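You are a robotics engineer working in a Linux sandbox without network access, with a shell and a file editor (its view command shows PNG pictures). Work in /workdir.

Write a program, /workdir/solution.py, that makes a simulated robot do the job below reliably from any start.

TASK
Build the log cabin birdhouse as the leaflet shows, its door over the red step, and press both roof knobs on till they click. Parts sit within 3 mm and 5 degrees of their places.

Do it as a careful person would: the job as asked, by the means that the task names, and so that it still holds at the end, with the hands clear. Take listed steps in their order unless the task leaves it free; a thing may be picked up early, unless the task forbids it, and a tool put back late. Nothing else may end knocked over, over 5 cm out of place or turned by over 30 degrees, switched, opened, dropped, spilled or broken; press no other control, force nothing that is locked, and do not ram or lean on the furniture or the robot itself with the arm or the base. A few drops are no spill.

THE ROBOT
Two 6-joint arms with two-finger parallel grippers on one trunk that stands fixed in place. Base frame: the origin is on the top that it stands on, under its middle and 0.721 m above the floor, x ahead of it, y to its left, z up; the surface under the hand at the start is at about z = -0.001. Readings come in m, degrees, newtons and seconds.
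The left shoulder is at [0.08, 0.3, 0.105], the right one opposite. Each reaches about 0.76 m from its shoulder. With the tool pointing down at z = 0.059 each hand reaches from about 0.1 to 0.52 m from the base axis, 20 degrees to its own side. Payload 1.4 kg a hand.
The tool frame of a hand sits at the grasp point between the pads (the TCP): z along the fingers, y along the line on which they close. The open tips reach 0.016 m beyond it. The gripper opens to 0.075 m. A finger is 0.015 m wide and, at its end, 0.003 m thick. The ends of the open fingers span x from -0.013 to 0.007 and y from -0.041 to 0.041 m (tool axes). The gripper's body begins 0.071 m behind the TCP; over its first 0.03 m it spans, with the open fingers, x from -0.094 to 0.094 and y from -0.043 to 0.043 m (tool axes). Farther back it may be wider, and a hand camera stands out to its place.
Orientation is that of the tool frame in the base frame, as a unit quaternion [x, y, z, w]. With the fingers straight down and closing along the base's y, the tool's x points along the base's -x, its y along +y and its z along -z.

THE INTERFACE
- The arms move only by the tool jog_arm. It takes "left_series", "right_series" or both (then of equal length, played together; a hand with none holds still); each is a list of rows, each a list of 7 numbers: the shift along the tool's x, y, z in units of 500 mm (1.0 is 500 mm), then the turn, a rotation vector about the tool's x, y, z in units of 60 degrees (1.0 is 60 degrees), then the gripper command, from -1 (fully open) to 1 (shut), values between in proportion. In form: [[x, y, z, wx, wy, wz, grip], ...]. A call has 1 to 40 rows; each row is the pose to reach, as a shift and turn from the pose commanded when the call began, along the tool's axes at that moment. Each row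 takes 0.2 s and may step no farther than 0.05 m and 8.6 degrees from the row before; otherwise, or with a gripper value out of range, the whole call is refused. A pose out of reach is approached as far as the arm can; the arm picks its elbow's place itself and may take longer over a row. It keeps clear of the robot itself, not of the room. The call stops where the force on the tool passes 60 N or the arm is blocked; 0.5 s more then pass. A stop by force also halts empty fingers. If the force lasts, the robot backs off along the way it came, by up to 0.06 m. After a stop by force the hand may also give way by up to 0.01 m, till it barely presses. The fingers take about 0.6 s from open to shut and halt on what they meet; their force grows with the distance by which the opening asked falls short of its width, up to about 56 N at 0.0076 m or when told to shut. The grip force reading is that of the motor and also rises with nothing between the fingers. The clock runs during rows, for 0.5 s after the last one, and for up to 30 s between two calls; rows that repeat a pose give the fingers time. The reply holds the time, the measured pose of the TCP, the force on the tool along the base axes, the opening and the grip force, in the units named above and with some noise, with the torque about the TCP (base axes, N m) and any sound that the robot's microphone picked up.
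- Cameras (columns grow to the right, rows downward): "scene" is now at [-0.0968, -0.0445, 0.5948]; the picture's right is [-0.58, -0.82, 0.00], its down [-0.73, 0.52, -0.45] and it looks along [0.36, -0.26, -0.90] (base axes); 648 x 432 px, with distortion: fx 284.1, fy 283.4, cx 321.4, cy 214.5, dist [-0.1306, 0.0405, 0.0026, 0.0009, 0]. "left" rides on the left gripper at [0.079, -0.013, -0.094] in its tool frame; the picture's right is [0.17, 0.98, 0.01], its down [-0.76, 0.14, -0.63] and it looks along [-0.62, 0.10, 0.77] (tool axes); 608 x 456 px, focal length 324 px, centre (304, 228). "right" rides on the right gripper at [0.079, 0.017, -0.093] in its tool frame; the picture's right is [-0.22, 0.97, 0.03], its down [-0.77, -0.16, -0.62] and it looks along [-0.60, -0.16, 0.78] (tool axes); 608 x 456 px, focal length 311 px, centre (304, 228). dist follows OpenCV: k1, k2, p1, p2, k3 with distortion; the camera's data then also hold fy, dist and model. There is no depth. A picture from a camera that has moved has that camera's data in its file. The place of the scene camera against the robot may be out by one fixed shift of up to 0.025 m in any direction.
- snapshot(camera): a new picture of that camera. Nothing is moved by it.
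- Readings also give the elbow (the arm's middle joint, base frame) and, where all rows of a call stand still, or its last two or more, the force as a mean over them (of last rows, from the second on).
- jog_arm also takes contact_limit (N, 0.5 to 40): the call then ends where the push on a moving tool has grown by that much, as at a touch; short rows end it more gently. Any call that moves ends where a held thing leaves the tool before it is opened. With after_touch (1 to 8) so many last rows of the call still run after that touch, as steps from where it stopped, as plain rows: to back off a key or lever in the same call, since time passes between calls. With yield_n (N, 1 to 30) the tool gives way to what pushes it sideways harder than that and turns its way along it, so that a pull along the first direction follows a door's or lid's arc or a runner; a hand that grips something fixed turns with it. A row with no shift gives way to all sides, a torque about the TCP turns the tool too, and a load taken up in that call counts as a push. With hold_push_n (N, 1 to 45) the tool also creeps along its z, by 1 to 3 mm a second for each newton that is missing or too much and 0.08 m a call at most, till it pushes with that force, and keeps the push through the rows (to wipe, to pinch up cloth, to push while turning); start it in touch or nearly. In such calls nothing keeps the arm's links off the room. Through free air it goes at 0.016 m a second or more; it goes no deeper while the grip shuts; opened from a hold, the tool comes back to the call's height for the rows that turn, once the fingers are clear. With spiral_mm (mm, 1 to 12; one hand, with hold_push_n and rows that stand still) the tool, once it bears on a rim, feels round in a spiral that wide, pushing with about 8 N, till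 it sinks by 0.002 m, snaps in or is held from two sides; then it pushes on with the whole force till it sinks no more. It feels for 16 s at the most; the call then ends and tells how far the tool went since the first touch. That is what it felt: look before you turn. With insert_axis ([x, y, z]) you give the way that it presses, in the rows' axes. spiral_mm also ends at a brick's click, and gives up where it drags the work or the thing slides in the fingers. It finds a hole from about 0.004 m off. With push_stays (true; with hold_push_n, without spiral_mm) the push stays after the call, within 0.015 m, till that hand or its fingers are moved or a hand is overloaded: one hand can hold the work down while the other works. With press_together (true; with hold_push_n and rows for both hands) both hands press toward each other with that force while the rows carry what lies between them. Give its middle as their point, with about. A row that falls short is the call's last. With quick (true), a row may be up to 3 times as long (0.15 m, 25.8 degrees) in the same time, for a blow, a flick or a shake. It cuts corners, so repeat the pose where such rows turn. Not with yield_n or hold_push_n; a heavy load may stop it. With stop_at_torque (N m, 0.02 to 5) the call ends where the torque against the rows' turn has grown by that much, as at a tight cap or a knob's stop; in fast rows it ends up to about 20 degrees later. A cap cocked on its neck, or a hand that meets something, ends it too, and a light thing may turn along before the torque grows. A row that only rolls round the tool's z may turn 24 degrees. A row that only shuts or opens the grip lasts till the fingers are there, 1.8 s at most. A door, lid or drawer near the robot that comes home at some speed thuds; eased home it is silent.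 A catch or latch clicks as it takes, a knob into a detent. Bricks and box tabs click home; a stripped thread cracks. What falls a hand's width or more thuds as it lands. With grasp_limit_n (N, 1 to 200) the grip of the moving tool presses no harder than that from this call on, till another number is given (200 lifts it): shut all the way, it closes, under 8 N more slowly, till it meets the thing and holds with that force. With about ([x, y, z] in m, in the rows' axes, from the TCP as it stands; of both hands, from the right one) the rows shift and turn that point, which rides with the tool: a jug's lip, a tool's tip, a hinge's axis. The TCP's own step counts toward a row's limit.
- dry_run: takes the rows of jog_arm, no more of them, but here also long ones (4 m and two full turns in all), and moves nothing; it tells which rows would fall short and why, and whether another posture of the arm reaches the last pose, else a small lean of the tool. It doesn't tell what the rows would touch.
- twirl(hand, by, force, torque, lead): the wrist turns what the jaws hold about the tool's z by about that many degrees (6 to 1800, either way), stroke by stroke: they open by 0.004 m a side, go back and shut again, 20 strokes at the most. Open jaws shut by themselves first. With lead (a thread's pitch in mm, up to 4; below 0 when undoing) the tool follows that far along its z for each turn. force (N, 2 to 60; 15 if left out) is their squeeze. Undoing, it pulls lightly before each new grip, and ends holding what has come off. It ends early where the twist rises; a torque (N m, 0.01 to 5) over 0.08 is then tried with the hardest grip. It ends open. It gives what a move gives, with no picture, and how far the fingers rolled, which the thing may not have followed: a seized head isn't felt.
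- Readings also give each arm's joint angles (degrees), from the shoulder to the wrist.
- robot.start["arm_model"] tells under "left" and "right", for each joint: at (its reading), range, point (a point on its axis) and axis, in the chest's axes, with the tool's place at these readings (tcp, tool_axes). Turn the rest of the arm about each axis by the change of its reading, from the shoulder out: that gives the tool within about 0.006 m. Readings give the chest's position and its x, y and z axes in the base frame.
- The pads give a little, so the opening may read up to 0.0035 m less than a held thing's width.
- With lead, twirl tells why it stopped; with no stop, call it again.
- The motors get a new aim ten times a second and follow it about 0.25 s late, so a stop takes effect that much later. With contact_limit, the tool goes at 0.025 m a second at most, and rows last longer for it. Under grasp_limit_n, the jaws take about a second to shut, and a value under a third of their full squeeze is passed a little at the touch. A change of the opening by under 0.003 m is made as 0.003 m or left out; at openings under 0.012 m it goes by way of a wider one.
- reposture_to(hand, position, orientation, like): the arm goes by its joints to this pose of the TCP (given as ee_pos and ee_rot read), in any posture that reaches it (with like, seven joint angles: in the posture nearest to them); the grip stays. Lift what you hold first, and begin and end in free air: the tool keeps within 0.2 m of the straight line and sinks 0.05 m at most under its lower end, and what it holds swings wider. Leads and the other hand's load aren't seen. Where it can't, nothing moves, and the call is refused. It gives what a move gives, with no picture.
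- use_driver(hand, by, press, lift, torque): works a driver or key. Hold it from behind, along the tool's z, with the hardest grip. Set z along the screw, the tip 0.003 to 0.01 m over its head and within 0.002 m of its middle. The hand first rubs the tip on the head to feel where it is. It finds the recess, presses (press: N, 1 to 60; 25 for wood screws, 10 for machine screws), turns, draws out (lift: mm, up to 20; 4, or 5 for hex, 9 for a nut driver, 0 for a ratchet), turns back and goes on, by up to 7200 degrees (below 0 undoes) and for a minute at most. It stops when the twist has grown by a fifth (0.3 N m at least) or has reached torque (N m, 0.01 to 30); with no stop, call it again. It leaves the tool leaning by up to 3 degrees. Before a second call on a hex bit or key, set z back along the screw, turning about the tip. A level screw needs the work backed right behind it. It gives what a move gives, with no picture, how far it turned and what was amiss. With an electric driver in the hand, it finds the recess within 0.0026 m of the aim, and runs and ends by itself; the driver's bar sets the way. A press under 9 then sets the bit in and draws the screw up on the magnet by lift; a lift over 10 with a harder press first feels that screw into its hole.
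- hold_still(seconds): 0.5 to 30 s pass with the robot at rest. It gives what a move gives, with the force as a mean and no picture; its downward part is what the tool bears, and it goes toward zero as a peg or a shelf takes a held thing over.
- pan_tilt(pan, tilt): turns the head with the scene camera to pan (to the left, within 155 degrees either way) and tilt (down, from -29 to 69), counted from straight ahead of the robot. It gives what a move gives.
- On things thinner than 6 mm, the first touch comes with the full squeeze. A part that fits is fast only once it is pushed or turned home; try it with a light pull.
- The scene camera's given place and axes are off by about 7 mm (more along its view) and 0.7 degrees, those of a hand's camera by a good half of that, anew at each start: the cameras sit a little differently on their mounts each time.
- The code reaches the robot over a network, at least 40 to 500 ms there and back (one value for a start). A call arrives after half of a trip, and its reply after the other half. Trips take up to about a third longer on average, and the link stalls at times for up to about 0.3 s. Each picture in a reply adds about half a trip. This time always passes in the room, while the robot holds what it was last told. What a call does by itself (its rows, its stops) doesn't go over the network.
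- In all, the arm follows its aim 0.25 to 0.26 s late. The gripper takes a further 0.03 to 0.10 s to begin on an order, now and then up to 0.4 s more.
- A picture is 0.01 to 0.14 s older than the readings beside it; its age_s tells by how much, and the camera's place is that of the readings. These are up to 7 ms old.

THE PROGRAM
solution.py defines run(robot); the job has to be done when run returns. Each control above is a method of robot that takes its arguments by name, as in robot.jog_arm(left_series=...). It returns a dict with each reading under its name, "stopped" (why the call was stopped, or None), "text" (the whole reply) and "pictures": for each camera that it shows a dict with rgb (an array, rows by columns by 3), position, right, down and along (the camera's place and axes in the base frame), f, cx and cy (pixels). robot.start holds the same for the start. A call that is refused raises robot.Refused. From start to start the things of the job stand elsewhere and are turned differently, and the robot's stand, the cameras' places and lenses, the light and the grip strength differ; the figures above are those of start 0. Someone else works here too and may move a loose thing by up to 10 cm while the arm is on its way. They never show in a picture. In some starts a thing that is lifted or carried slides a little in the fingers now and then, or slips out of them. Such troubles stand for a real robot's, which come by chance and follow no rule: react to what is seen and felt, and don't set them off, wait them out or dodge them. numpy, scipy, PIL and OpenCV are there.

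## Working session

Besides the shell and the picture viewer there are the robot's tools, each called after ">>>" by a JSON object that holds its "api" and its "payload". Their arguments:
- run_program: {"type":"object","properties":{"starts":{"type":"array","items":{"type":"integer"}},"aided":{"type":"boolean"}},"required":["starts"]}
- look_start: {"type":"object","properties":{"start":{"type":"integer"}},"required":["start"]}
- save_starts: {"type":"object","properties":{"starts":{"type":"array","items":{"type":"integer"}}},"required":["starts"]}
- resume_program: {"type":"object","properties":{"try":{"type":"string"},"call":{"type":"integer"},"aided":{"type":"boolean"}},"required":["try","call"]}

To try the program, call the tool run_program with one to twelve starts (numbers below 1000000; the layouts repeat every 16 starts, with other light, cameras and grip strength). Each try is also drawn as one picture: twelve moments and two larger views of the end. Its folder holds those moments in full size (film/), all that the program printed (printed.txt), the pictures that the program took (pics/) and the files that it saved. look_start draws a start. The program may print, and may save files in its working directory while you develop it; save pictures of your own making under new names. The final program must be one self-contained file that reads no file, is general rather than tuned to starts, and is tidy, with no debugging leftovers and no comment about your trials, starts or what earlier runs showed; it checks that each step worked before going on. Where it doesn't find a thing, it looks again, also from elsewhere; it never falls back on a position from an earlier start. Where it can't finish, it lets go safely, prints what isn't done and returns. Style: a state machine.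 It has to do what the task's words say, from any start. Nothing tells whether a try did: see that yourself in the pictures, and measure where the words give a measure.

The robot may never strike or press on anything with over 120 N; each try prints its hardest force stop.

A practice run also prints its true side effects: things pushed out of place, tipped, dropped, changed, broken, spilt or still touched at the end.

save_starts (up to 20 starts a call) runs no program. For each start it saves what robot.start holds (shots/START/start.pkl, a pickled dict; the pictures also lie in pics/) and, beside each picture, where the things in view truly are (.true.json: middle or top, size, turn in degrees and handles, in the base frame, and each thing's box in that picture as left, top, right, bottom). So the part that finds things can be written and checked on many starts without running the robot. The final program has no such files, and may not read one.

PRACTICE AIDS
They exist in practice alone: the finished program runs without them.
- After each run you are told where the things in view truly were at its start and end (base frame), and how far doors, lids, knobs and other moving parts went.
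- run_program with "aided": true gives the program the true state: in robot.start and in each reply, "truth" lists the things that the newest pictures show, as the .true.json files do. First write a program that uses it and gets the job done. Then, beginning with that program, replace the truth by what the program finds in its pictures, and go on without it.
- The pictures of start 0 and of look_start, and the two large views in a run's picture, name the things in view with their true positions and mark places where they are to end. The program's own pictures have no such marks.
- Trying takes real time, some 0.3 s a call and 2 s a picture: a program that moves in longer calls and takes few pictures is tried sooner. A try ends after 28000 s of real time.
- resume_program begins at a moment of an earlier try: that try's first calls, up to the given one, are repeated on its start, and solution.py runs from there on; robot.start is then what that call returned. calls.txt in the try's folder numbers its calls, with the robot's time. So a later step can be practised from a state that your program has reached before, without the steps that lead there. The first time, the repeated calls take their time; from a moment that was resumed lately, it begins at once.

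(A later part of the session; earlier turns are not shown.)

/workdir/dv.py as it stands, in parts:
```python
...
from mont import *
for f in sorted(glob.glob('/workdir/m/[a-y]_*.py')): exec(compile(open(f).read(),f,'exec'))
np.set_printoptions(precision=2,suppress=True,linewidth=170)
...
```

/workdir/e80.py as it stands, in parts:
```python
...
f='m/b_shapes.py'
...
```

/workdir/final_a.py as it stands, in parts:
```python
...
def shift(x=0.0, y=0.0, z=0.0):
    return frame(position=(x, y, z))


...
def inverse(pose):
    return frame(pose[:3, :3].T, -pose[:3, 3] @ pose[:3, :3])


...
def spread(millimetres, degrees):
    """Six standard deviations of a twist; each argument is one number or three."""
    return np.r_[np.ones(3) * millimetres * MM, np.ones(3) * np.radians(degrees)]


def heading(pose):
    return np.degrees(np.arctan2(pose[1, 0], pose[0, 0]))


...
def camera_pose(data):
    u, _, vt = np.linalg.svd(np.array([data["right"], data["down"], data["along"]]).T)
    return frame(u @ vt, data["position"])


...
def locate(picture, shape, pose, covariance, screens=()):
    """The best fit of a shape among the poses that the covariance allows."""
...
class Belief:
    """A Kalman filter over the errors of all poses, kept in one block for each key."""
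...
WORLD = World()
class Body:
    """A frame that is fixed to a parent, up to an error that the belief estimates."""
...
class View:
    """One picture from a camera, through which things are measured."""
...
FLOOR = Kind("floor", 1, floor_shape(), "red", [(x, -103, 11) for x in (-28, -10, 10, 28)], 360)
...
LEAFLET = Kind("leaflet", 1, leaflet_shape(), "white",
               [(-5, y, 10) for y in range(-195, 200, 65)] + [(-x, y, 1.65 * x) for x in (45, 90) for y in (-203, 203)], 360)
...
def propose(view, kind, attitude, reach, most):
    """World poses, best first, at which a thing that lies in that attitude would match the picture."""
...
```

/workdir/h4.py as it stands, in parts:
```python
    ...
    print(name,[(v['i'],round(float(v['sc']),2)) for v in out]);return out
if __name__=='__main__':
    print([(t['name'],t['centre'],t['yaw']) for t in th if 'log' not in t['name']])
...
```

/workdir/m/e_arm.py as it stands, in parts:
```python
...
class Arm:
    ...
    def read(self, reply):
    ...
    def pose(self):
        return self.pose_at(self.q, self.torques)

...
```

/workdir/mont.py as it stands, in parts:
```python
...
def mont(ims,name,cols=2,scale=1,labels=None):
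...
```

>>> {"api": "run_program", "payload": {"starts": [135,136,137,138,139,140,141,142,143,144,145,146]}}

```text
start 135: the program ran to its end; ended at 862 s after 675 calls; force stops 1, the hardest at 60 N; side effects: none; picture: runs/029_start135/film.png
truly, at the start (base frame, m): birdhouse floor middle [0.268, -0.261, 0.007], turned 174.0 degrees; long log middle [0.314, -0.706, 0.01], turned -179.0 degrees; long log middle [0.313, -0.657, 0.01], turned 2.0 degrees; short log middle [0.408, -0.088, 0.01], turned -3.0 degrees; short log middle [0.41, -0.039, 0.01], turned -2.0 degrees; long log middle [0.311, -0.608, 0.01], turned 3.0 degrees; long log middle [0.295, -0.55, 0.01], turned 14.0 degrees; short log middle [0.423, 0.016, 0.01], turned 18.0 degrees; short log middle [0.403, 0.062, 0.01], turned -176.0 degrees; long log middle [0.3, -0.496, 0.01], turned 2.0 degrees; long log middle [0.307, -0.462, 0.01], turned 3.0 degrees; short log middle [0.412, 0.104, 0.01], turned -2.0 degrees; short log middle [0.423, 0.153, 0.01], turned 1.0 degrees; door gable middle [0.27, 0.004, 0.048], turned -85.0 degrees; plain gable middle [0.209, -0.008, 0.048], turned -92.0 degrees; birdhouse roof middle [0.064, -0.56, 0.036], turned 159.0 degrees
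truly, at the end (base frame, m): birdhouse floor middle [0.268, -0.261, 0.007], turned 174.0 degrees; long log middle [0.261, -0.321, 0.039], turned -6.0 degrees; short log middle [0.324, -0.283, 0.03], turned 84.0 degrees; short log middle [0.209, -0.271, 0.03], turned 84.0 degrees; long log middle [0.271, -0.231, 0.039], turned -6.0 degrees; long log middle [0.271, -0.232, 0.059], turned -6.0 degrees; short log middle [0.324, -0.282, 0.049], turned 84.0 degrees; short log middle [0.209, -0.27, 0.049], turned -96.0 degrees; long log middle [0.262, -0.322, 0.02], turned -6.0 degrees; long log middle [0.271, -0.232, 0.02], turned -6.0 degrees; short log middle [0.324, -0.283, 0.069], turned 84.0 degrees; short log middle [0.209, -0.271, 0.069], turned 84.0 degrees; birdhouse roof middle [0.266, -0.277, 0.115], turned -5.0 degrees; roof knob middle [0.271, -0.232, 0.164], turned -114.0 degrees; roof knob middle [0.262, -0.322, 0.164], turned 154.0 degrees; roof tray middle [0.219, -0.587, 0.0], turned 92.0 degrees
grasp: the arm fell short
press: stopped in row 5 (right hand): the force on the tool passed its limit at 60 N (the readings are from after the stop); the commanded pose is now the measured one
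The birdhouse is built and both knobs have clicked.

start 136: the program ran to its end; ended at 1197 s after 921 calls; force stops 0; side effects: none; picture: runs/029_start136/film.png
truly, at the start (base frame, m): birdhouse floor middle [0.259, -0.23, 0.007], turned 97.0 degrees; long log middle [0.423, -0.656, 0.009], turned -156.0 degrees; long log middle [0.404, -0.616, 0.009], turned 24.0 degrees; short log middle [0.332, -0.032, 0.009], turned 0.0 degrees; short log middle [0.3, 0.004, 0.009], turned 180.0 degrees; long log middle [0.39, -0.57, 0.009], turned 14.0 degrees; long log middle [0.38, -0.527, 0.009], turned 12.0 degrees; short log middle [0.323, 0.059, 0.009], turned 1.0 degrees; short log middle [0.313, 0.098, 0.009], turned 7.0 degrees; long log middle [0.369, -0.469, 0.009], turned -166.0 degrees; long log middle [0.347, -0.426, 0.009], turned 6.0 degrees; short log middle [0.291, 0.147, 0.009], turned 5.0 degrees; short log middle [0.284, 0.185, 0.009], turned 4.0 degrees; door gable middle [0.123, -0.003, 0.048], turned -82.0 degrees; plain gable middle [0.2, -0.004, 0.048], turned -79.0 degrees; birdhouse roof middle [0.118, -0.613, 0.036], turned 151.0 degrees
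truly, at the end (base frame, m): birdhouse floor middle [0.259, -0.23, 0.007], turned 97.0 degrees; long log middle [0.198, -0.237, 0.059], turned 97.0 degrees; short log middle [0.25, -0.288, 0.029], turned 7.0 degrees; short log middle [0.251, -0.289, 0.069], turned -173.0 degrees; long log middle [0.198, -0.237, 0.039], turned 97.0 degrees; short log middle [0.235, -0.173, 0.029], turned 7.0 degrees; short log middle [0.236, -0.173, 0.049], turned 7.0 degrees; long log middle [0.198, -0.237, 0.02], turned -83.0 degrees; short log middle [0.25, -0.289, 0.049], turned -173.0 degrees; short log middle [0.236, -0.174, 0.069], turned -173.0 degrees; plain gable middle [0.199, -0.237, 0.117], turned -83.0 degrees; birdhouse roof middle [0.243, -0.231, 0.115], turned -83.0 degrees; roof knob middle [0.288, -0.226, 0.164], turned -13.0 degrees; roof knob middle [0.199, -0.237, 0.164], turned 180.0 degrees; roof tray middle [0.301, -0.565, 0.0], turned 106.0 degrees
search: a knob can't be found
grasp: there is no room to take the knob that way
carry: the arm fell short
The birdhouse is built and both knobs have clicked.

start 137: the program ran to its end; ended at 849 s after 686 calls; force stops 0; side effects: none; picture: runs/029_start137/film.png
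truly, at the start (base frame, m): birdhouse floor middle [0.282, -0.273, 0.011], turned -91.0 degrees; long log middle [0.278, -0.715, 0.014], turned 2.0 degrees; long log middle [0.288, -0.653, 0.014], turned -14.0 degrees; short log middle [0.378, -0.117, 0.014], turned -3.0 degrees; short log middle [0.37, -0.074, 0.014], turned 3.0 degrees; long log middle [0.295, -0.614, 0.014], turned -10.0 degrees; long log middle [0.301, -0.575, 0.014], turned -5.0 degrees; short log middle [0.39, -0.028, 0.014], turned -3.0 degrees; short log middle [0.367, 0.03, 0.014], turned -14.0 degrees; long log middle [0.304, -0.526, 0.014], turned -4.0 degrees; long log middle [0.286, -0.466, 0.014], turned -6.0 degrees; short log middle [0.377, 0.073, 0.014], turned -11.0 degrees; short log middle [0.379, 0.132, 0.014], turned -10.0 degrees; door gable middle [0.181, -0.028, 0.052], turned -87.0 degrees; plain gable middle [0.259, -0.048, 0.052], turned 99.0 degrees; birdhouse roof middle [0.072, -0.59, 0.04], turned -19.0 degrees
truly, at the end (base frame, m): birdhouse floor middle [0.281, -0.273, 0.011], turned -91.0 degrees; short log middle [0.3, -0.215, 0.034], turned -1.0 degrees; short log middle [0.299, -0.216, 0.073], turned -1.0 degrees; long log middle [0.253, -0.271, 0.044], turned 88.0 degrees; long log middle [0.252, -0.272, 0.063], turned 89.0 degrees; short log middle [0.296, -0.331, 0.034], turned -2.0 degrees; short log middle [0.299, -0.215, 0.053], turned -1.0 degrees; long log middle [0.252, -0.272, 0.024], turned 88.0 degrees; short log middle [0.296, -0.331, 0.053], turned 179.0 degrees; short log middle [0.296, -0.332, 0.073], turned 179.0 degrees; door gable middle [0.252, -0.273, 0.121], turned -91.0 degrees; birdhouse roof middle [0.296, -0.273, 0.119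], turned 89.0 degrees; roof knob middle [0.342, -0.274, 0.168], turned -93.0 degrees; roof knob middle [0.252, -0.273, 0.168], turned -156.0 degrees; roof tray middle [0.207, -0.592, 0.004], turned 86.0 degrees; birdhouse leaflet middle [-0.194, -0.331, 0.13], turned 81.0 degrees
seat: the short log doesn't go in
The birdhouse is built and both knobs have clicked.

start 138: the program ran to its end; ended at 851 s after 611 calls; force stops 0; side effects: none; picture: runs/029_start138/film.png
truly, at the start (base frame, m): birdhouse floor middle [0.257, -0.248, 0.011], turned -13.0 degrees; long log middle [0.311, -0.688, 0.014], turned -175.0 degrees; long log middle [0.314, -0.63, 0.014], turned 8.0 degrees; short log middle [0.376, -0.071, 0.014], turned -4.0 degrees; short log middle [0.374, -0.024, 0.014], turned 6.0 degrees; long log middle [0.319, -0.589, 0.014], turned 5.0 degrees; long log middle [0.299, -0.541, 0.014], turned -5.0 degrees; short log middle [0.38, 0.025, 0.014], turned -169.0 degrees; short log middle [0.378, 0.083, 0.014], turned -2.0 degrees; long log middle [0.296, -0.501, 0.014], turned -3.0 degrees; long log middle [0.314, -0.452, 0.014], turned -172.0 degrees; short log middle [0.367, 0.123, 0.014], turned 2.0 degrees; short log middle [0.355, 0.177, 0.014], turned 1.0 degrees; door gable middle [0.158, 0.021, 0.052], turned 90.0 degrees; plain gable middle [0.227, 0.018, 0.052], turned 78.0 degrees; birdhouse roof middle [0.074, -0.571, 0.041], turned 28.0 degrees
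truly, at the end (base frame, m): birdhouse floor middle [0.257, -0.249, 0.011], turned -13.0 degrees; short log middle [0.204, -0.221, 0.054], turned 77.0 degrees; long log middle [0.27, -0.19, 0.044], turned -12.0 degrees; long log middle [0.251, -0.278, 0.044], turned -12.0 degrees; short log middle [0.317, -0.246, 0.034], turned -102.0 degrees; short log middle [0.317, -0.246, 0.054], turned 77.0 degrees; long log middle [0.25, -0.277, 0.024], turned -12.0 degrees; long log middle [0.269, -0.189, 0.024], turned 168.0 degrees; short log middle [0.316, -0.245, 0.074], turned -103.0 degrees; birdhouse roof middle [0.259, -0.233, 0.119], turned -12.0 degrees; roof knob middle [0.249, -0.276, 0.169], turned 67.0 degrees; roof knob middle [0.269, -0.189, 0.169], turned 46.0 degrees; roof tray middle [0.225, -0.572, 0.005], turned 94.0 degrees
The birdhouse is built and both knobs have clicked.

start 139: the program ran to its end; ended at 1087 s after 739 calls; force stops 0; side effects: none; picture: runs/029_start139/film.png
truly, at the start (base frame, m): birdhouse floor middle [0.376, -0.276, 0.011], turned 93.0 degrees; long log middle [0.414, -0.703, 0.014], turned 1.0 degrees; long log middle [0.4, -0.653, 0.014], turned -2.0 degrees; short log middle [0.436, -0.074, 0.014], turned -9.0 degrees; short log middle [0.407, -0.018, 0.014], turned 8.0 degrees; long log middle [0.397, -0.607, 0.014], turned 2.0 degrees; long log middle [0.409, -0.557, 0.014], turned 1.0 degrees; short log middle [0.434, 0.024, 0.014], turned 3.0 degrees; short log middle [0.419, 0.07, 0.014], turned 6.0 degrees; long log middle [0.413, -0.517, 0.014], turned -4.0 degrees; long log middle [0.394, -0.457, 0.014], turned 10.0 degrees; short log middle [0.426, 0.111, 0.014], turned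 9.0 degrees; short log middle [0.437, 0.166, 0.014], turned -5.0 degrees; door gable middle [0.243, -0.015, 0.052], turned -98.0 degrees; plain gable middle [0.286, -0.016, 0.052], turned 81.0 degrees; birdhouse roof middle [0.187, -0.612, 0.041], turned 176.0 degrees
truly, at the end (base frame, m): birdhouse floor middle [0.376, -0.276, 0.011], turned 93.0 degrees; long log middle [0.316, -0.279, 0.064], turned 92.0 degrees; short log middle [0.362, -0.335, 0.034], turned 3.0 degrees; short log middle [0.362, -0.335, 0.054], turned 2.0 degrees; long log middle [0.315, -0.279, 0.044], turned 92.0 degrees; short log middle [0.357, -0.219, 0.034], turned 3.0 degrees; short log middle [0.359, -0.219, 0.054], turned 2.0 degrees; long log middle [0.404, -0.275, 0.024], turned 93.0 degrees; long log middle [0.315, -0.279, 0.024], turned 93.0 degrees; short log middle [0.363, -0.335, 0.074], turned 2.0 degrees; short log middle [0.358, -0.219, 0.074], turned 2.0 degrees; plain gable middle [0.316, -0.279, 0.122], turned 92.0 degrees; birdhouse roof middle [0.36, -0.277, 0.119], turned -87.0 degrees; roof knob middle [0.316, -0.279, 0.169], turned 152.0 degrees; roof knob middle [0.405, -0.275, 0.169], turned 29.0 degrees; roof tray middle [0.318, -0.585, 0.005], turned 92.0 degrees
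carry: the short log can't be set down as it is held
carry: the short log can't be set down as it is held
carry: the short log can't be set down as it is held
carry: the short log can't be set down as it is held
The birdhouse is built and both knobs have clicked.

start 140: the program ran to its end; ended at 865 s after 716 calls; force stops 0; side effects: none; picture: runs/029_start140/film.png
truly, at the start (base frame, m): birdhouse floor middle [0.322, -0.202, 0.01], turned 171.0 degrees; long log middle [0.393, -0.623, 0.013], turned -4.0 degrees; long log middle [0.398, -0.583, 0.013], turned -7.0 degrees; short log middle [0.417, -0.058, 0.013], turned -13.0 degrees; short log middle [0.413, -0.004, 0.013], turned 5.0 degrees; long log middle [0.384, -0.531, 0.013], turned -15.0 degrees; long log middle [0.397, -0.491, 0.013], turned -19.0 degrees; short log middle [0.418, 0.045, 0.013], turned -1.0 degrees; short log middle [0.423, 0.103, 0.013], turned -7.0 degrees; long log middle [0.404, -0.434, 0.013], turned 179.0 degrees; long log middle [0.406, -0.379, 0.013], turned -2.0 degrees; short log middle [0.427, 0.142, 0.013], turned -6.0 degrees; short log middle [0.427, 0.18, 0.013], turned -2.0 degrees; door gable middle [0.289, 0.032, 0.051], turned -96.0 degrees; plain gable middle [0.219, 0.051, 0.051], turned -102.0 degrees; birdhouse roof middle [0.12, -0.498, 0.04], turned -150.0 degrees
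truly, at the end (base frame, m): birdhouse floor middle [0.322, -0.202, 0.01], turned 171.0 degrees; short log middle [0.377, -0.228, 0.033], turned 81.0 degrees; short log middle [0.262, -0.209, 0.033], turned 81.0 degrees; long log middle [0.313, -0.264, 0.043], turned -9.0 degrees; long log middle [0.313, -0.263, 0.023], turned -9.0 degrees; short log middle [0.377, -0.229, 0.053], turned 82.0 degrees; long log middle [0.326, -0.175, 0.043], turned 171.0 degrees; long log middle [0.327, -0.174, 0.023], turned -9.0 degrees; short log middle [0.262, -0.21, 0.073], turned 81.0 degrees; short log middle [0.377, -0.229, 0.073], turned 81.0 degrees; birdhouse roof middle [0.319, -0.218, 0.118], turned 171.0 degrees; roof knob middle [0.312, -0.264, 0.168], turned -147.0 degrees; roof knob middle [0.326, -0.175, 0.168], turned -178.0 degrees; roof tray middle [0.308, -0.496, 0.004], turned 87.0 degrees
The birdhouse is built and both knobs have clicked.

start 141: the program ran to its end; ended at 503 s after 191 calls; force stops 0; side effects: none; picture: runs/029_start141/film.png
truly, at the start (base frame, m): birdhouse floor middle [0.398, -0.323, 0.009], turned -12.0 degrees; long log middle [0.271, -0.775, 0.012], turned -13.0 degrees; long log middle [0.275, -0.738, 0.012], turned -13.0 degrees; short log middle [0.483, -0.179, 0.012], turned -2.0 degrees; short log middle [0.482, -0.125, 0.012], turned -8.0 degrees; long log middle [0.303, -0.689, 0.012], turned 158.0 degrees; long log middle [0.314, -0.643, 0.012], turned 160.0 degrees; short log middle [0.47, -0.083, 0.012], turned -9.0 degrees; short log middle [0.5, -0.036, 0.012], turned -4.0 degrees; long log middle [0.324, -0.602, 0.012], turned -25.0 degrees; long log middle [0.332, -0.551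, 0.012], turned -33.0 degrees; short log middle [0.502, 0.028, 0.012], turned 159.0 degrees; short log middle [0.522, 0.075, 0.012], turned -11.0 degrees; door gable middle [0.361, -0.069, 0.05], turned -105.0 degrees; plain gable middle [0.286, -0.072, 0.05], turned -98.0 degrees; birdhouse roof middle [0.054, -0.628, 0.039], turned -25.0 degrees
truly, at the end (base frame, m): birdhouse floor middle [0.398, -0.323, 0.009], turned -12.0 degrees; long log middle [0.271, -0.775, 0.012], turned -13.0 degrees; long log middle [0.275, -0.738, 0.012], turned -13.0 degrees; short log middle [0.483, -0.179, 0.012], turned -2.0 degrees; short log middle [0.482, -0.125, 0.012], turned -8.0 degrees; long log middle [0.303, -0.689, 0.012], turned 158.0 degrees; long log middle [0.314, -0.643, 0.012], turned 160.0 degrees; short log middle [0.47, -0.083, 0.012], turned -9.0 degrees; short log middle [0.5, -0.036, 0.012], turned -4.0 degrees; long log middle [0.324, -0.602, 0.012], turned -25.0 degrees; long log middle [0.332, -0.551, 0.012], turned -33.0 degrees; short log middle [0.502, 0.028, 0.012], turned 159.0 degrees; short log middle [0.522, 0.075, 0.012], turned -11.0 degrees; door gable middle [0.361, -0.069, 0.05], turned -105.0 degrees; plain gable middle [0.286, -0.072, 0.05], turned -98.0 degrees; birdhouse roof middle [0.054, -0.628, 0.039], turned -25.0 degrees
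calibrate: the floor can't be found
calibrate: the floor can't be found
calibrate: the floor can't be found
calibrate: the floor can't be found
calibrate: the floor can't be found
calibrate: the floor can't be found
calibrate: the floor can't be found
calibrate: the floor can't be found
calibrate: the floor can't be found
calibrate: the floor can't be found
calibrate: the floor can't be found
Not done: long log 1, long log 2, short log 1, short log 2, long log 3, long log 4, short log 3, short log 4, long log 5, long log 6, short log 5, short log 6, door gable, plain gable, roof, knob 1, knob 2, pressing the knobs home

start 142: the program ran to its end; ended at 1118 s after 771 calls; force stops 0; side effects: none; picture: runs/029_start142/film.png
truly, at the start (base frame, m): birdhouse floor middle [0.329, -0.191, 0.004], turned 115.0 degrees; long log middle [0.542, -0.583, 0.007], turned 19.0 degrees; long log middle [0.521, -0.537, 0.007], turned 18.0 degrees; short log middle [0.407, 0.005, 0.007], turned 18.0 degrees; short log middle [0.391, 0.036, 0.007], turned 18.0 degrees; long log middle [0.506, -0.491, 0.007], turned -153.0 degrees; long log middle [0.49, -0.444, 0.007], turned 17.0 degrees; short log middle [0.37, 0.094, 0.007], turned 19.0 degrees; short log middle [0.363, 0.131, 0.007], turned 14.0 degrees; long log middle [0.479, -0.407, 0.007], turned 15.0 degrees; long log middle [0.449, -0.359, 0.007], turned 23.0 degrees; short log middle [0.322, 0.175, 0.007], turned 19.0 degrees; short log middle [0.337, 0.216, 0.007], turned 16.0 degrees; door gable middle [0.194, 0.013, 0.045], turned 102.0 degrees; plain gable middle [0.261, 0.038, 0.045], turned -75.0 degrees; birdhouse roof middle [0.324, -0.51, 0.036], turned -67.0 degrees
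truly, at the end (base frame, m): birdhouse floor middle [0.328, -0.191, 0.004], turned 115.0 degrees; long log middle [0.274, -0.216, 0.056], turned -65.0 degrees; short log middle [0.339, -0.25, 0.027], turned 25.0 degrees; short log middle [0.29, -0.145, 0.027], turned 25.0 degrees; long log middle [0.274, -0.217, 0.037], turned 115.0 degrees; long log middle [0.356, -0.179, 0.037], turned -65.0 degrees; short log middle [0.29, -0.145, 0.046], turned 25.0 degrees; short log middle [0.339, -0.25, 0.046], turned 25.0 degrees; long log middle [0.354, -0.179, 0.017], turned -65.0 degrees; long log middle [0.273, -0.217, 0.017], turned -65.0 degrees; short log middle [0.338, -0.249, 0.066], turned 25.0 degrees; short log middle [0.29, -0.144, 0.066], turned 25.0 degrees; plain gable middle [0.273, -0.216, 0.114], turned 115.0 degrees; birdhouse roof middle [0.314, -0.197, 0.112], turned -64.0 degrees; roof knob middle [0.354, -0.177, 0.161], turned 144.0 degrees; roof knob middle [0.273, -0.216, 0.161], turned 4.0 degrees
The birdhouse is built and both knobs have clicked.

start 143: the program ran to its end; ended at 962 s after 636 calls; force stops 0; side effects: none; picture: runs/029_start143/film.png
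truly, at the start (base frame, m): birdhouse floor middle [0.272, -0.334, 0.004], turned 74.0 degrees; long log middle [0.214, -0.766, 0.007], turned -14.0 degrees; long log middle [0.229, -0.723, 0.007], turned 163.0 degrees; short log middle [0.361, -0.154, 0.007], turned -11.0 degrees; short log middle [0.363, -0.116, 0.007], turned -14.0 degrees; long log middle [0.233, -0.665, 0.007], turned -6.0 degrees; long log middle [0.257, -0.616, 0.007], turned 178.0 degrees; short log middle [0.368, -0.077, 0.007], turned -11.0 degrees; short log middle [0.391, -0.017, 0.007], turned -13.0 degrees; long log middle [0.254, -0.573, 0.007], turned -2.0 degrees; long log middle [0.263, -0.511, 0.007], turned -13.0 degrees; short log middle [0.397, 0.026, 0.007], turned -14.0 degrees; short log middle [0.409, 0.074, 0.007], turned 169.0 degrees; door gable middle [0.254, -0.05, 0.045], turned -99.0 degrees; plain gable middle [0.178, -0.048, 0.045], turned -101.0 degrees; birdhouse roof middle [0.001, -0.536, 0.034], turned 150.0 degrees
truly, at the end (base frame, m): birdhouse floor middle [0.271, -0.334, 0.004], turned 74.0 degrees; long log middle [0.213, -0.317, 0.057], turned -106.0 degrees; long log middle [0.213, -0.317, 0.037], turned -106.0 degrees; short log middle [0.24, -0.386, 0.027], turned -16.0 degrees; short log middle [0.24, -0.386, 0.047], turned -16.0 degrees; short log middle [0.239, -0.386, 0.067], turned -16.0 degrees; short log middle [0.272, -0.274, 0.027], turned -16.0 degrees; long log middle [0.213, -0.317, 0.017], turned 74.0 degrees; short log middle [0.272, -0.274, 0.047], turned -16.0 degrees; short log middle [0.273, -0.274, 0.067], turned -16.0 degrees; plain gable middle [0.213, -0.317, 0.115], turned -107.0 degrees; birdhouse roof middle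 [0.255, -0.329, 0.112], turned -106.0 degrees; roof knob middle [0.299, -0.342, 0.162], turned 96.0 degrees; roof knob middle [0.213, -0.317, 0.162], turned -80.0 degrees; roof tray middle [0.162, -0.62, -0.002], turned 77.0 degrees
survey: the arm fell short
recover: the arm fell short
The birdhouse is built and both knobs have clicked.

start 144: the program ran to its end; ended at 1006 s after 706 calls; force stops 0; side effects: none; picture: runs/029_start144/film.png
truly, at the start (base frame, m): birdhouse floor middle [0.267, -0.264, 0.012], turned 87.0 degrees; long log middle [0.204, -0.695, 0.014], turned 171.0 degrees; long log middle [0.213, -0.651, 0.014], turned -2.0 degrees; short log middle [0.364, -0.127, 0.014], turned -9.0 degrees; short log middle [0.377, -0.072, 0.014], turned -2.0 degrees; long log middle [0.222, -0.61, 0.014], turned -6.0 degrees; long log middle [0.216, -0.547, 0.014], turned -9.0 degrees; short log middle [0.377, -0.031, 0.014], turned -7.0 degrees; short log middle [0.381, 0.031, 0.014], turned -9.0 degrees; long log middle [0.235, -0.505, 0.014], turned 176.0 degrees; long log middle [0.217, -0.459, 0.014], turned -11.0 degrees; short log middle [0.399, 0.067, 0.014], turned 167.0 degrees; short log middle [0.396, 0.114, 0.014], turned -7.0 degrees; door gable middle [0.261, -0.028, 0.053], turned -98.0 degrees; plain gable middle [0.185, -0.024, 0.053], turned -102.0 degrees; birdhouse roof middle [0.036, -0.574, 0.044], turned -99.0 degrees
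truly, at the end (base frame, m): birdhouse floor middle [0.267, -0.264, 0.012], turned 87.0 degrees; long log middle [0.207, -0.261, 0.044], turned -94.0 degrees; short log middle [0.255, -0.206, 0.034], turned -4.0 degrees; short log middle [0.248, -0.322, 0.034], turned -4.0 degrees; long log middle [0.297, -0.267, 0.044], turned 86.0 degrees; long log middle [0.206, -0.26, 0.025], turned 87.0 degrees; short log middle [0.248, -0.322, 0.054], turned -3.0 degrees; short log middle [0.255, -0.206, 0.054], turned -3.0 degrees; long log middle [0.296, -0.266, 0.025], turned -93.0 degrees; long log middle [0.206, -0.261, 0.064], turned 87.0 degrees; short log middle [0.247, -0.321, 0.074], turned -3.0 degrees; short log middle [0.255, -0.205, 0.074], turned 176.0 degrees; door gable middle [0.296, -0.265, 0.122], turned -94.0 degrees; plain gable middle [0.206, -0.26, 0.122], turned -94.0 degrees; birdhouse roof middle [0.252, -0.262, 0.12], turned -94.0 degrees; roof knob middle [0.296, -0.265, 0.169], turned -132.0 degrees
The birdhouse is built and both knobs have clicked.

start 145: the program ran to its end; ended at 873 s after 609 calls; force stops 0; side effects: none; picture: runs/029_start145/film.png
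truly, at the start (base frame, m): birdhouse floor middle [0.19, -0.484, 0.004], turned 130.0 degrees; long log middle [-0.084, -0.809, 0.006], turned -44.0 degrees; long log middle [-0.061, -0.776, 0.006], turned -46.0 degrees; short log middle [0.327, -0.346, 0.006], turned -35.0 degrees; short log middle [0.361, -0.309, 0.006], turned -47.0 degrees; long log middle [-0.037, -0.736, 0.006], turned -39.0 degrees; long log middle [-0.014, -0.678, 0.006], turned -32.0 degrees; short log middle [0.385, -0.244, 0.006], turned -48.0 degrees; short log middle [0.425, -0.225, 0.006], turned -43.0 degrees; long log middle [0.027, -0.659, 0.006], turned 146.0 degrees; long log middle [0.054, -0.613, 0.006], turned -32.0 degrees; short log middle [0.448, -0.19, 0.006], turned -48.0 degrees; short log middle [0.484, -0.141, 0.006], turned -38.0 degrees; door gable middle [0.262, -0.192, 0.045], turned -148.0 degrees; plain gable middle [0.215, -0.157, 0.045], turned -134.0 degrees; birdhouse roof middle [-0.2, -0.599, 0.036], turned 157.0 degrees
truly, at the end (base frame, m): birdhouse floor middle [0.19, -0.485, 0.004], turned 130.0 degrees; long log middle [0.143, -0.524, 0.056], turned 130.0 degrees; short log middle [0.14, -0.45, 0.026], turned -140.0 degrees; long log middle [0.142, -0.524, 0.036], turned -50.0 degrees; long log middle [0.143, -0.524, 0.017], turned 130.0 degrees; birdhouse roof middle [0.177, -0.494, 0.112], turned 130.0 degrees; roof knob middle [0.211, -0.466, 0.161], turned 17.0 degrees; roof knob middle [0.142, -0.524, 0.161], turned 169.0 degrees; gable tray middle [0.347, -0.189, -0.003], turned 48.0 degrees; roof tray middle [-0.091, -0.662, -0.003], turned 53.0 degrees
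The birdhouse is built and both knobs have clicked.

start 146: the program ran to its end; ended at 1414 s after 1084 calls; force stops 0; side effects: none; picture: runs/029_start146/film.png
truly, at the start (base frame, m): birdhouse floor middle [0.359, -0.253, 0.01], turned 97.0 degrees; long log middle [0.328, -0.7, 0.013], turned -173.0 degrees; long log middle [0.312, -0.652, 0.013], turned -2.0 degrees; short log middle [0.396, -0.081, 0.013], turned -14.0 degrees; short log middle [0.397, -0.04, 0.013], turned -9.0 degrees; long log middle [0.315, -0.605, 0.013], turned 5.0 degrees; long log middle [0.33, -0.554, 0.013], turned -1.0 degrees; short log middle [0.41, 0.005, 0.013], turned -14.0 degrees; short log middle [0.393, 0.054, 0.013], turned -8.0 degrees; long log middle [0.312, -0.508, 0.013], turned 176.0 degrees; long log middle [0.323, -0.452, 0.013], turned -10.0 degrees; short log middle [0.414, 0.105, 0.013], turned 5.0 degrees; short log middle [0.425, 0.143, 0.013], turned 1.0 degrees; door gable middle [0.267, -0.013, 0.051], turned -93.0 degrees; plain gable middle [0.204, -0.003, 0.051], turned -86.0 degrees; birdhouse roof middle [0.053, -0.622, 0.039], turned 172.0 degrees
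truly, at the end (base frame, m): birdhouse floor middle [0.359, -0.253, 0.01], turned 97.0 degrees; long log middle [0.3, -0.261, 0.062], turned 96.0 degrees; long log middle [0.3, -0.261, 0.043], turned 97.0 degrees; short log middle [0.337, -0.198, 0.033], turned 6.0 degrees; short log middle [0.351, -0.313, 0.033], turned 7.0 degrees; long log middle [0.39, -0.252, 0.062], turned 96.0 degrees; long log middle [0.389, -0.251, 0.043], turned 97.0 degrees; short log middle [0.352, -0.314, 0.053], turned 7.0 degrees; short log middle [0.338, -0.199, 0.053], turned 7.0 degrees; long log middle [0.299, -0.26, 0.023], turned -83.0 degrees; long log middle [0.388, -0.25, 0.023], turned 97.0 degrees; short log middle [0.352, -0.315, 0.072], turned 6.0 degrees; short log middle [0.339, -0.199, 0.072], turned 6.0 degrees; door gable middle [0.39, -0.252, 0.12], turned -84.0 degrees; plain gable middle [0.331, -0.258, 0.096], turned -83.0 degrees; birdhouse roof middle [0.242, -0.399, 0.043], turned -45.0 degrees
seat: the roof doesn't go in
seat: the roof doesn't go in
seat: the roof doesn't go in
seat: the roof doesn't go in
seat: the roof doesn't go in
seat: the roof doesn't go in
seat: the roof doesn't go in
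seat: the roof doesn't go in
seat: the roof doesn't go in
seat: the roof doesn't go in
seat: the roof doesn't go in
Not done: roof, knob 1, knob 2, pressing the knobs home
```

```bash
cd /workdir; ls runs/029_start141 runs/029_start141/pics | head -30; ls runs/029_start146/pics | wc -l; cat mont.py
```

```text
runs/029_start141:
calls.txt
film
film.png
pics
printed.txt
solution.py

runs/029_start141/pics:
000_left.json
000_left.png
000_right.json
000_right.png
000_scene.json
000_scene.png
012_scene.json
012_scene.png
018_scene.json
018_scene.png
022_right.json
022_right.png
026_right.json
026_right.png
030_right.json
030_right.png
034_right.json
034_right.png
038_right.json
038_right.png
043_right.json
394
import cv2,numpy as np
def mont(ims,name,cols=2,scale=1,labels=None):
    out=[]
    for i,im in enumerate(ims):
        im=np.ascontiguousarray(im)
        if scale!=1: im=cv2.resize(im,None,fx=scale,fy=scale,interpolation=cv2.INTER_CUBIC if scale>1 else cv2.INTER_AREA)
        im=im.copy()
        if labels is not None: cv2.putText(im,str(labels[i]),(5,18),0,0.55,(0,255,255),2)
        out.append(im)
    h=max(i.shape[0] for i in out);w=max(i.shape[1] for i in out)
    out=[np.pad(i,((0,h-i.shape[0]),(0,w-i.shape[1]),(0,0))) for i in out]
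    while len(out)%cols: out.append(out[0]*0)
    cv2.imwrite(name,np.vstack([np.hstack(out[i:i+cols]) for i in range(0,len(out),cols)]))
```

View /workdir/runs/029_start146/film.png

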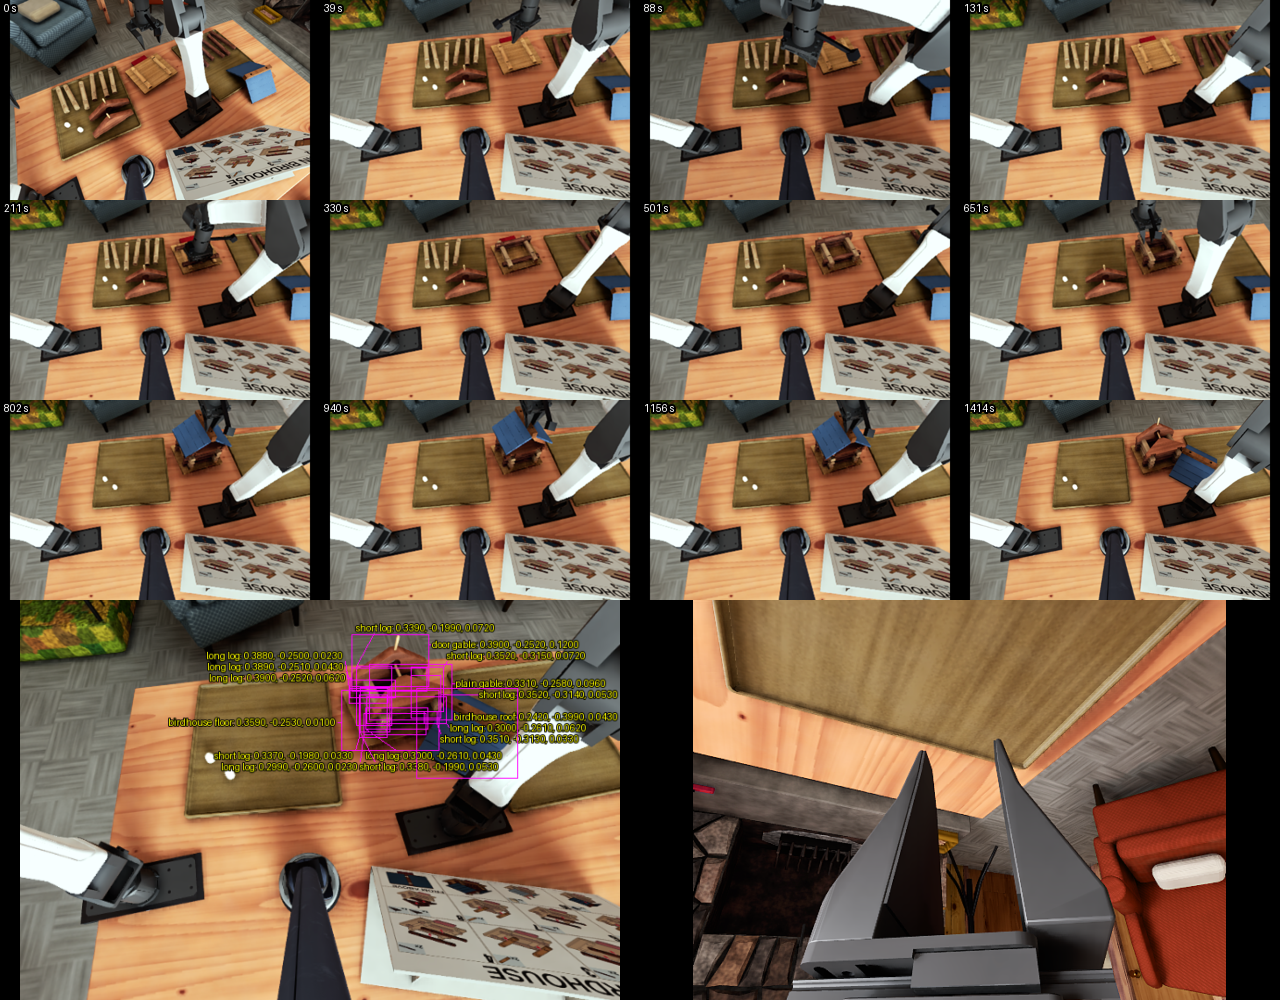

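```bash
cd /workdir; awk '$2>715 && $2<840 && /snapshot/ {printf "%s:%s ",$1,$2}' runs/029_start146/calls.txt; echo; ls runs/029_start146/pics/*.png | sed 's/.*\///' | tr '\n' ' ' | cut -c1-3000 | sed 's/_right.png//g' | cut -c300-700
python - <<'E'
import cv2,glob
from mont import mont
fs=sorted(glob.glob('runs/029_start141/pics/*.png'))
fs=[f for f in fs if '000_' not in f][:6]
mont([cv2.imread(f) for f in fs],'v/a.png',3,0.75,[f.split('/')[-1] for f in fs])
E
```

```text
552:722.9 559:730.4 563:734.9 567:743.1 577:758.6 580:761.8 588:769.7 591:772.9 600:781.6 603:784.8 606:788.3 611:793.1 614:796.9 622:807.7 625:811.3 635:823.8 638:827.4 645:836.2 
 112 1130 1133 1136 1142 119 124 139 142 151 154 163 169 174 187 190 194 201 205 216 219 226 233 237 248 251 258 265 270 282 286 297 305 309 322 325 333 339 344 354 357 363 366 373 379 384 396 399 403 410 414 426 429 438 444 449 461 464 468 471 478 484 491_left.png 501_left.png 506_left.png 513 523 526 534 541 545 555 558 566 573 577 588 591 603 610 614 618 628 632 640 643 652 655 658 663 666 675 6
```

View /workdir/v/a.png

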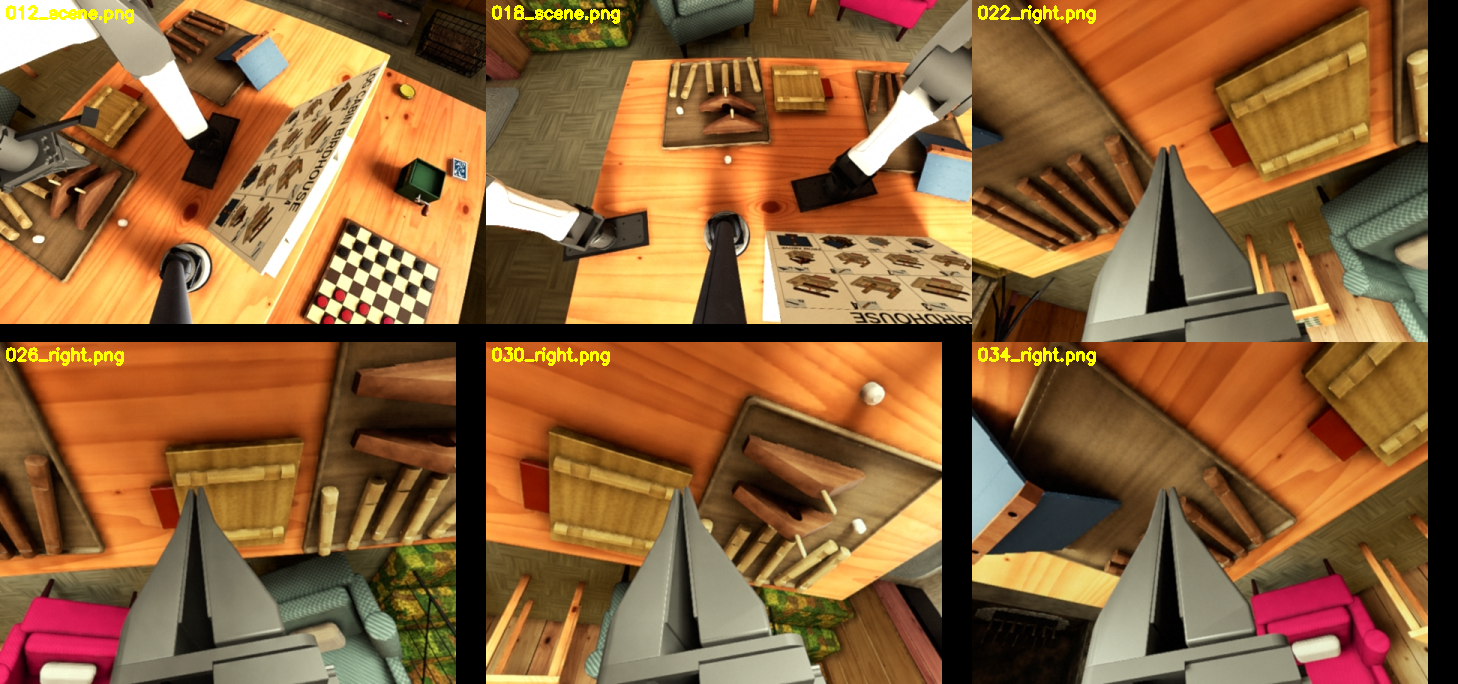

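```bash
cd /workdir; cat > t80.py <<'E'
import sys,json,cv2,numpy as np,glob,importlib.util,time
np.set_printoptions(precision=2,suppress=True,linewidth=200)
src=''.join(open(f).read() for f in sorted(glob.glob('m/[a-y]_*.py')))
src=''.join(l for l in src.splitlines(True) if not l.rstrip().endswith('#dev'))
exec(src)
def load(f):
    d=json.load(open(f.replace('.png','.json')));d['rgb']=cv2.imread(f)[:,:,::-1].copy();return d
if __name__=='__main__':
  for f in sys.argv[1:]:
    d=load(f);b=Belief();cam=Body(b,WORLD,shift(z=0.005)@camera_pose(d),spread(1,1));v=View(d,cam,[])
    hand='scene' not in f
    t=time.time();poses=propose(v,FLOOR,shift(z=0.004),0.4 if hand else 0.9,8);back=inverse(cam.pose())
    print(f[-13:],'red share',v.picture.maps['red'].mean().round(2),round(time.time()-t,1))
    for p in poses:
        fit=locate(v.picture,FLOOR.shape,back@p,np.diag(spread([5,4,3],[1,1,2.5])**2))
        print('  ',p[:2,3]*1000,round(heading(p)),round(fit.score,2),round(fit.match,2),round(fit.merit,2),fit.count)
E
python t80.py runs/029_start141/pics/018_scene.png runs/029_start141/pics/022_right.png
python - <<'E'
import cv2,glob
from mont import mont
fs=['runs/029_start146/pics/%d_right.png'%i for i in (558,566,573,577,588,591,603,610,614,618,628,632)]
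mont([cv2.imread(f) for f in fs],'v/a.png',4,0.62,[f.split('/')[-1] for f in fs])
E
```

```text
018_scene.png red share 0.01 0.9
   [ 405.74 -313.48] -11 0.75 0.6 0.59 706
   [ 413.02 -298.94] -11 0.75 0.59 0.58 705
   [ 413.02 -306.21] -23 0.68 0.39 0.38 704
022_right.png red share 0.01 0.3
   [ 417.19 -306.73] -8 0.59 0.21 0.2 653
   [ 446.28 -299.46] -11 0.54 0.27 0.27 690
   [ 446.28 -321.27] -20 0.48 0.24 0.23 741
   [ 388.1  -292.18] 3 0.47 0.18 0.17 623
   [ 453.55 -306.73] -23 0.47 0.22 0.2 723
```

View /workdir/v/a.png

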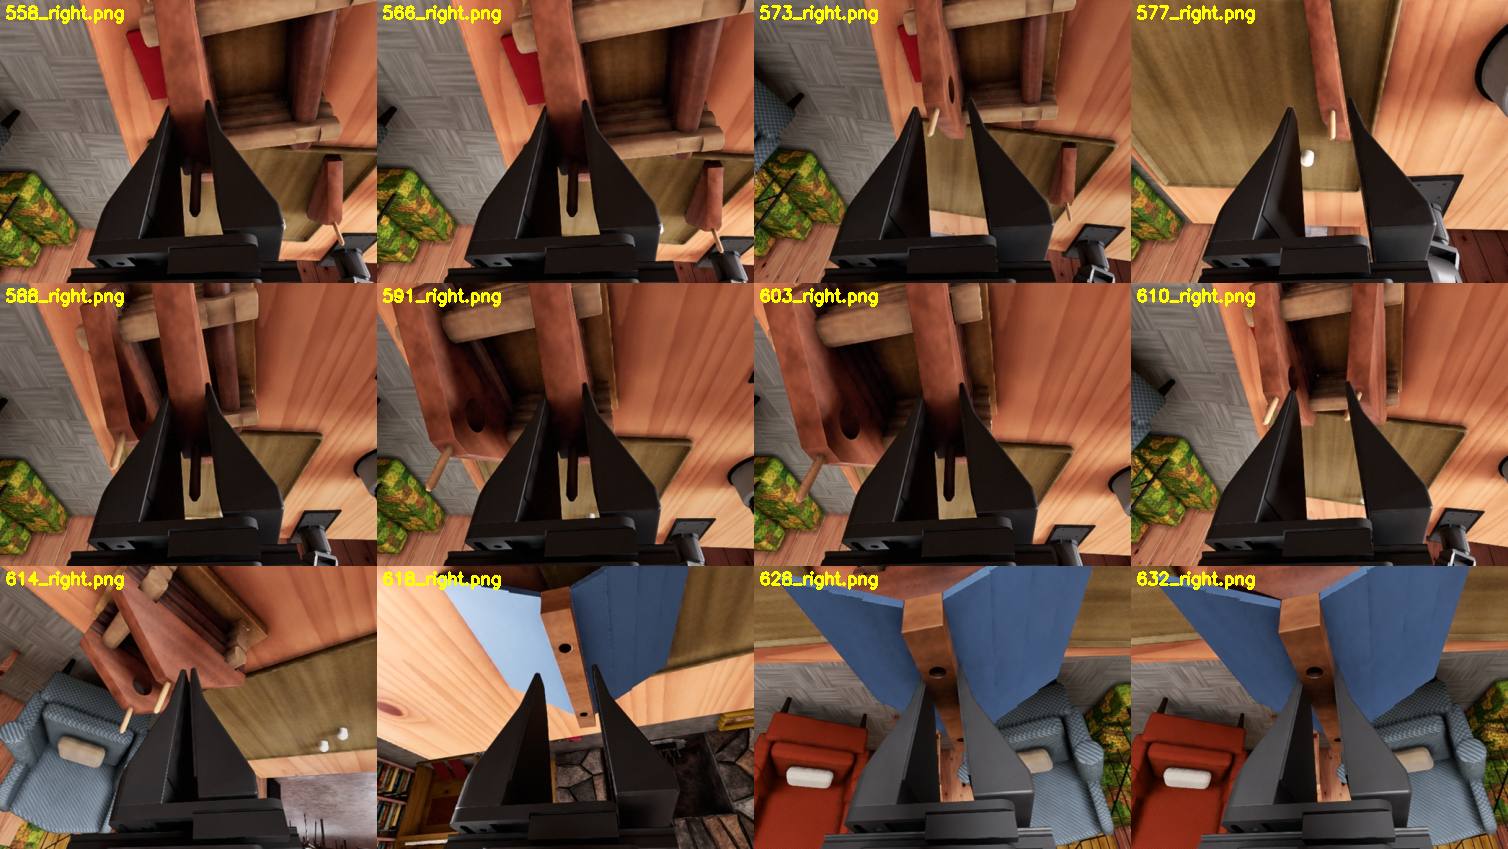

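```bash
cd /workdir; sed -n '540,560p' runs/029_start146/calls.txt | tr '\n' ';'; echo; cat > t81.py <<'E'
from t80 import *
for f in sys.argv[1:]:
    d=load(f);b=Belief();cam=Body(b,WORLD,shift(z=0.005)@camera_pose(d),spread(1,1));v=View(d,cam,[])
    poses=propose(v,LEAFLET,shift(z=0.004),0.9,3);back=inverse(cam.pose())
    for p in poses:
        fit=locate(v.picture,LEAFLET.shape,back@p,np.diag(spread([5,4,3],[1,1,2.5])**2))
        print('  ',p[:2,3]*1000,round(heading(p)),round(fit.score,2),round(fit.match,2),round(fit.merit,2),fit.count)
E
python t81.py runs/029_start141/pics/012_scene.png; sed -n 1,9p m/z_dev.py; sed -n '40,139p' m/z_dev.py | cut -c1-220 | grep -v "^def dev_drops" | head -70
```

```text
540 712.1 s jog_arm;541 712.2 s snapshot;542 713.7 s jog_arm;543 714.6 s jog_arm;544 715.5 s jog_arm;545 716.3 s jog_arm;546 717.2 s jog_arm;547 718.1 s jog_arm;548 718.9 s jog_arm;549 719.8 s jog_arm;550 720.6 s jog_arm;551 722.7 s jog_arm;552 722.9 s snapshot;553 724.4 s jog_arm;554 725.3 s jog_arm;555 726.7 s jog_arm;556 729.2 s jog_arm;557 729.4 s dry_run;558 730.2 s jog_arm;559 730.4 s snapshot;560 732.5 s jog_arm;
   [ -91.1 -280.6] -16 0.62 0.44 0.29 181
   [-259.1 -232.6] 163 0.63 0.34 0.21 181
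   [-227.1 -248.6] 163 0.66 0.33 0.22 181


# dev
import pickle, time, io, os, zlib
U = np.r_[[1000] * 3, [57.2958] * 3]
np.set_printoptions(precision=1, suppress=True, linewidth=200)
TRACE, LINES, T0, CALLS, PICS, CK = [], [], time.time(), [0], [], {}
CAP = 3600
LIMIT, RESUME, TRUTH, TRUTHS, TFLOOR = 99, None, [], [], []
class Counted:
    def __init__(self, robot): self.__dict__['r'] = robot
    def __getattr__(self, n):
        f = getattr(self.r, n)
        if n in ('start', 'Refused'): return f
        def g(**k):
            CALLS[0] += 1; r = f(**k)
            if n == 'snapshot' and 'truth' in r: TRUTH[:] = [r['truth']]; TRUTHS.append((CALLS[0], len(PICS), r['truth']))
            for l in r.get('text', '').splitlines():
                if n != 'snapshot' and not l.startswith(('t:', 'left_', 'right_', 'chest', 'head pan', 'right joints', 'left joints', 'every row', 'stops so far')): dbg('   SAID', l[:300], [k for k in r if 'sound' in k o
            return r
        return g
def _named(robot):
    d = {k: v for k, v in globals().items() if isinstance(v, (type, Kind, World))}; d['robot'] = robot
    return {k: v for k, v in d.items() if not isinstance(v, type) or v.__module__ == Kind.__module__}
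def dev_save(b, state):
    ids = {id(v): k for k, v in _named(b.robot).items()}; f = io.BytesIO(); p = pickle.Pickler(f)
    p.persistent_id = lambda o: ids.get(id(o)); keep = [(a.hands, a.reply) for a in b.bench.arms]
    for a in b.bench.arms: a.hands, a.reply = {}, {'t': a.reply['t'], 'text': a.reply['text']}
    p.dump(({k: v for k, v in b.__dict__.items() if k != 'target'}, state.__name__))
    for a, k in zip(b.bench.arms, keep): a.hands, a.reply = k
    return zlib.compress(f.getvalue(), 1)
def dev_load(b, blob):
    u = pickle.Unpickler(io.BytesIO(zlib.decompress(blob))); u.persistent_load = _named(b.robot).get
    d, name = u.load(); b.__dict__.update(d); return getattr(b, name)
def dev_resume(b, state):
    if RESUME is None: return state
    CALLS[0] = RESUME[0]; return dev_load(b, RESUME[1])
DROP, DROPDATA, DROPSLOTS, DROPLOG, RNG = [None], False, None, [], [None]
_jog = Arm.jog
def _drop_jog(self, poses):
    if self.held and DROP[0] is not None:
        DROP[0] -= len(poses)
        if DROP[0] < 0:
            k = min(len(poses) + DROP[0], 30); DROP[0] = None; poses = poses[:k + 2]
            s = self.series(poses); rows = s[self.side + '_series']; wide = float(1 - 2 * (self.held.kind.width + 0.005) / 0.075)
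            for r in rows[k:]: r[6] = wide
            rows += [rows[-1][:6] + [wide]] * 2 + [rows[-1][:6] + [1.0]] * 2
            self.call('jog_arm', **s); self.command = poses[-1]
            dbg('   DEVDROP', name_of(self.held), 'z', round(self.held.position()[2] * 1000))
            raise Setback('DEV drop')
    _jog(self, poses)
Arm.jog = _drop_jog
    bench = b.bench; real = b.target
    order = [b.slot.kind, GABLE, KNOB, LONG_LOG, SHORT_LOG, GABLE, KNOB, LONG_LOG, SHORT_LOG, ROOF]
    for n, kind in enumerate(order):
        try:
            slot = next(s for s in b.slots if s.part is None and s.kind is kind)
            b.target = real if n == 0 else (lambda: bench.house.pose() @ slot.nominal)
            b.plan = best_plan(bench, bench.loose(kind), b.target(), b.spots)
            if b.plan is None or b.plan.arm is bench.left: continue
            state = b.approach; DROP[0] = int(RNG[0].integers(17, 32) if n == 0 else RNG[0].integers(4, 18))
            while state.__name__ in ('approach', 'grasp', 'carry') + ('seat',) * (n == 0): state = state()
            if bench.right.held: DROP[0] = 0; bench.right.jog([bench.right.command] * 2)
        except (Setback, b.robot.Refused, IndexError) as e:
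            dbg('!!', e)
        DROP[0] = None; part = bench.right.held
        if part:
            pose = part.pose(); bench.right.held = None; bench.things.remove(part); kind.count -= 1; first = len(PICS); cks = []
            try:
                bench.right.rise(0.03)
                for aside, distance in ((0, 0.27), (50, 0.22)):
                    view = b.viewpoint(bench.right, pose[:3, 3] * [1, 1, 0], aside, distance)
                    if view: bench.register(view); cks.append((len(PICS) - 1, dev_save(b, b.choose)))
            except (Setback, b.robot.Refused) as e: dbg('!!', e)
            DROPLOG.append((kind.name, pose, cks)); pickle.dump(DROPLOG, open('drops.pkl', 'wb'))
STRESS = 0
def dev_attempt(b, attempt):
    if STRESS and attempt == 0 and b.plan.part.kind in (*LOGS, GABLE):
        if RNG[0] is None: dev_hook(b, None)
```

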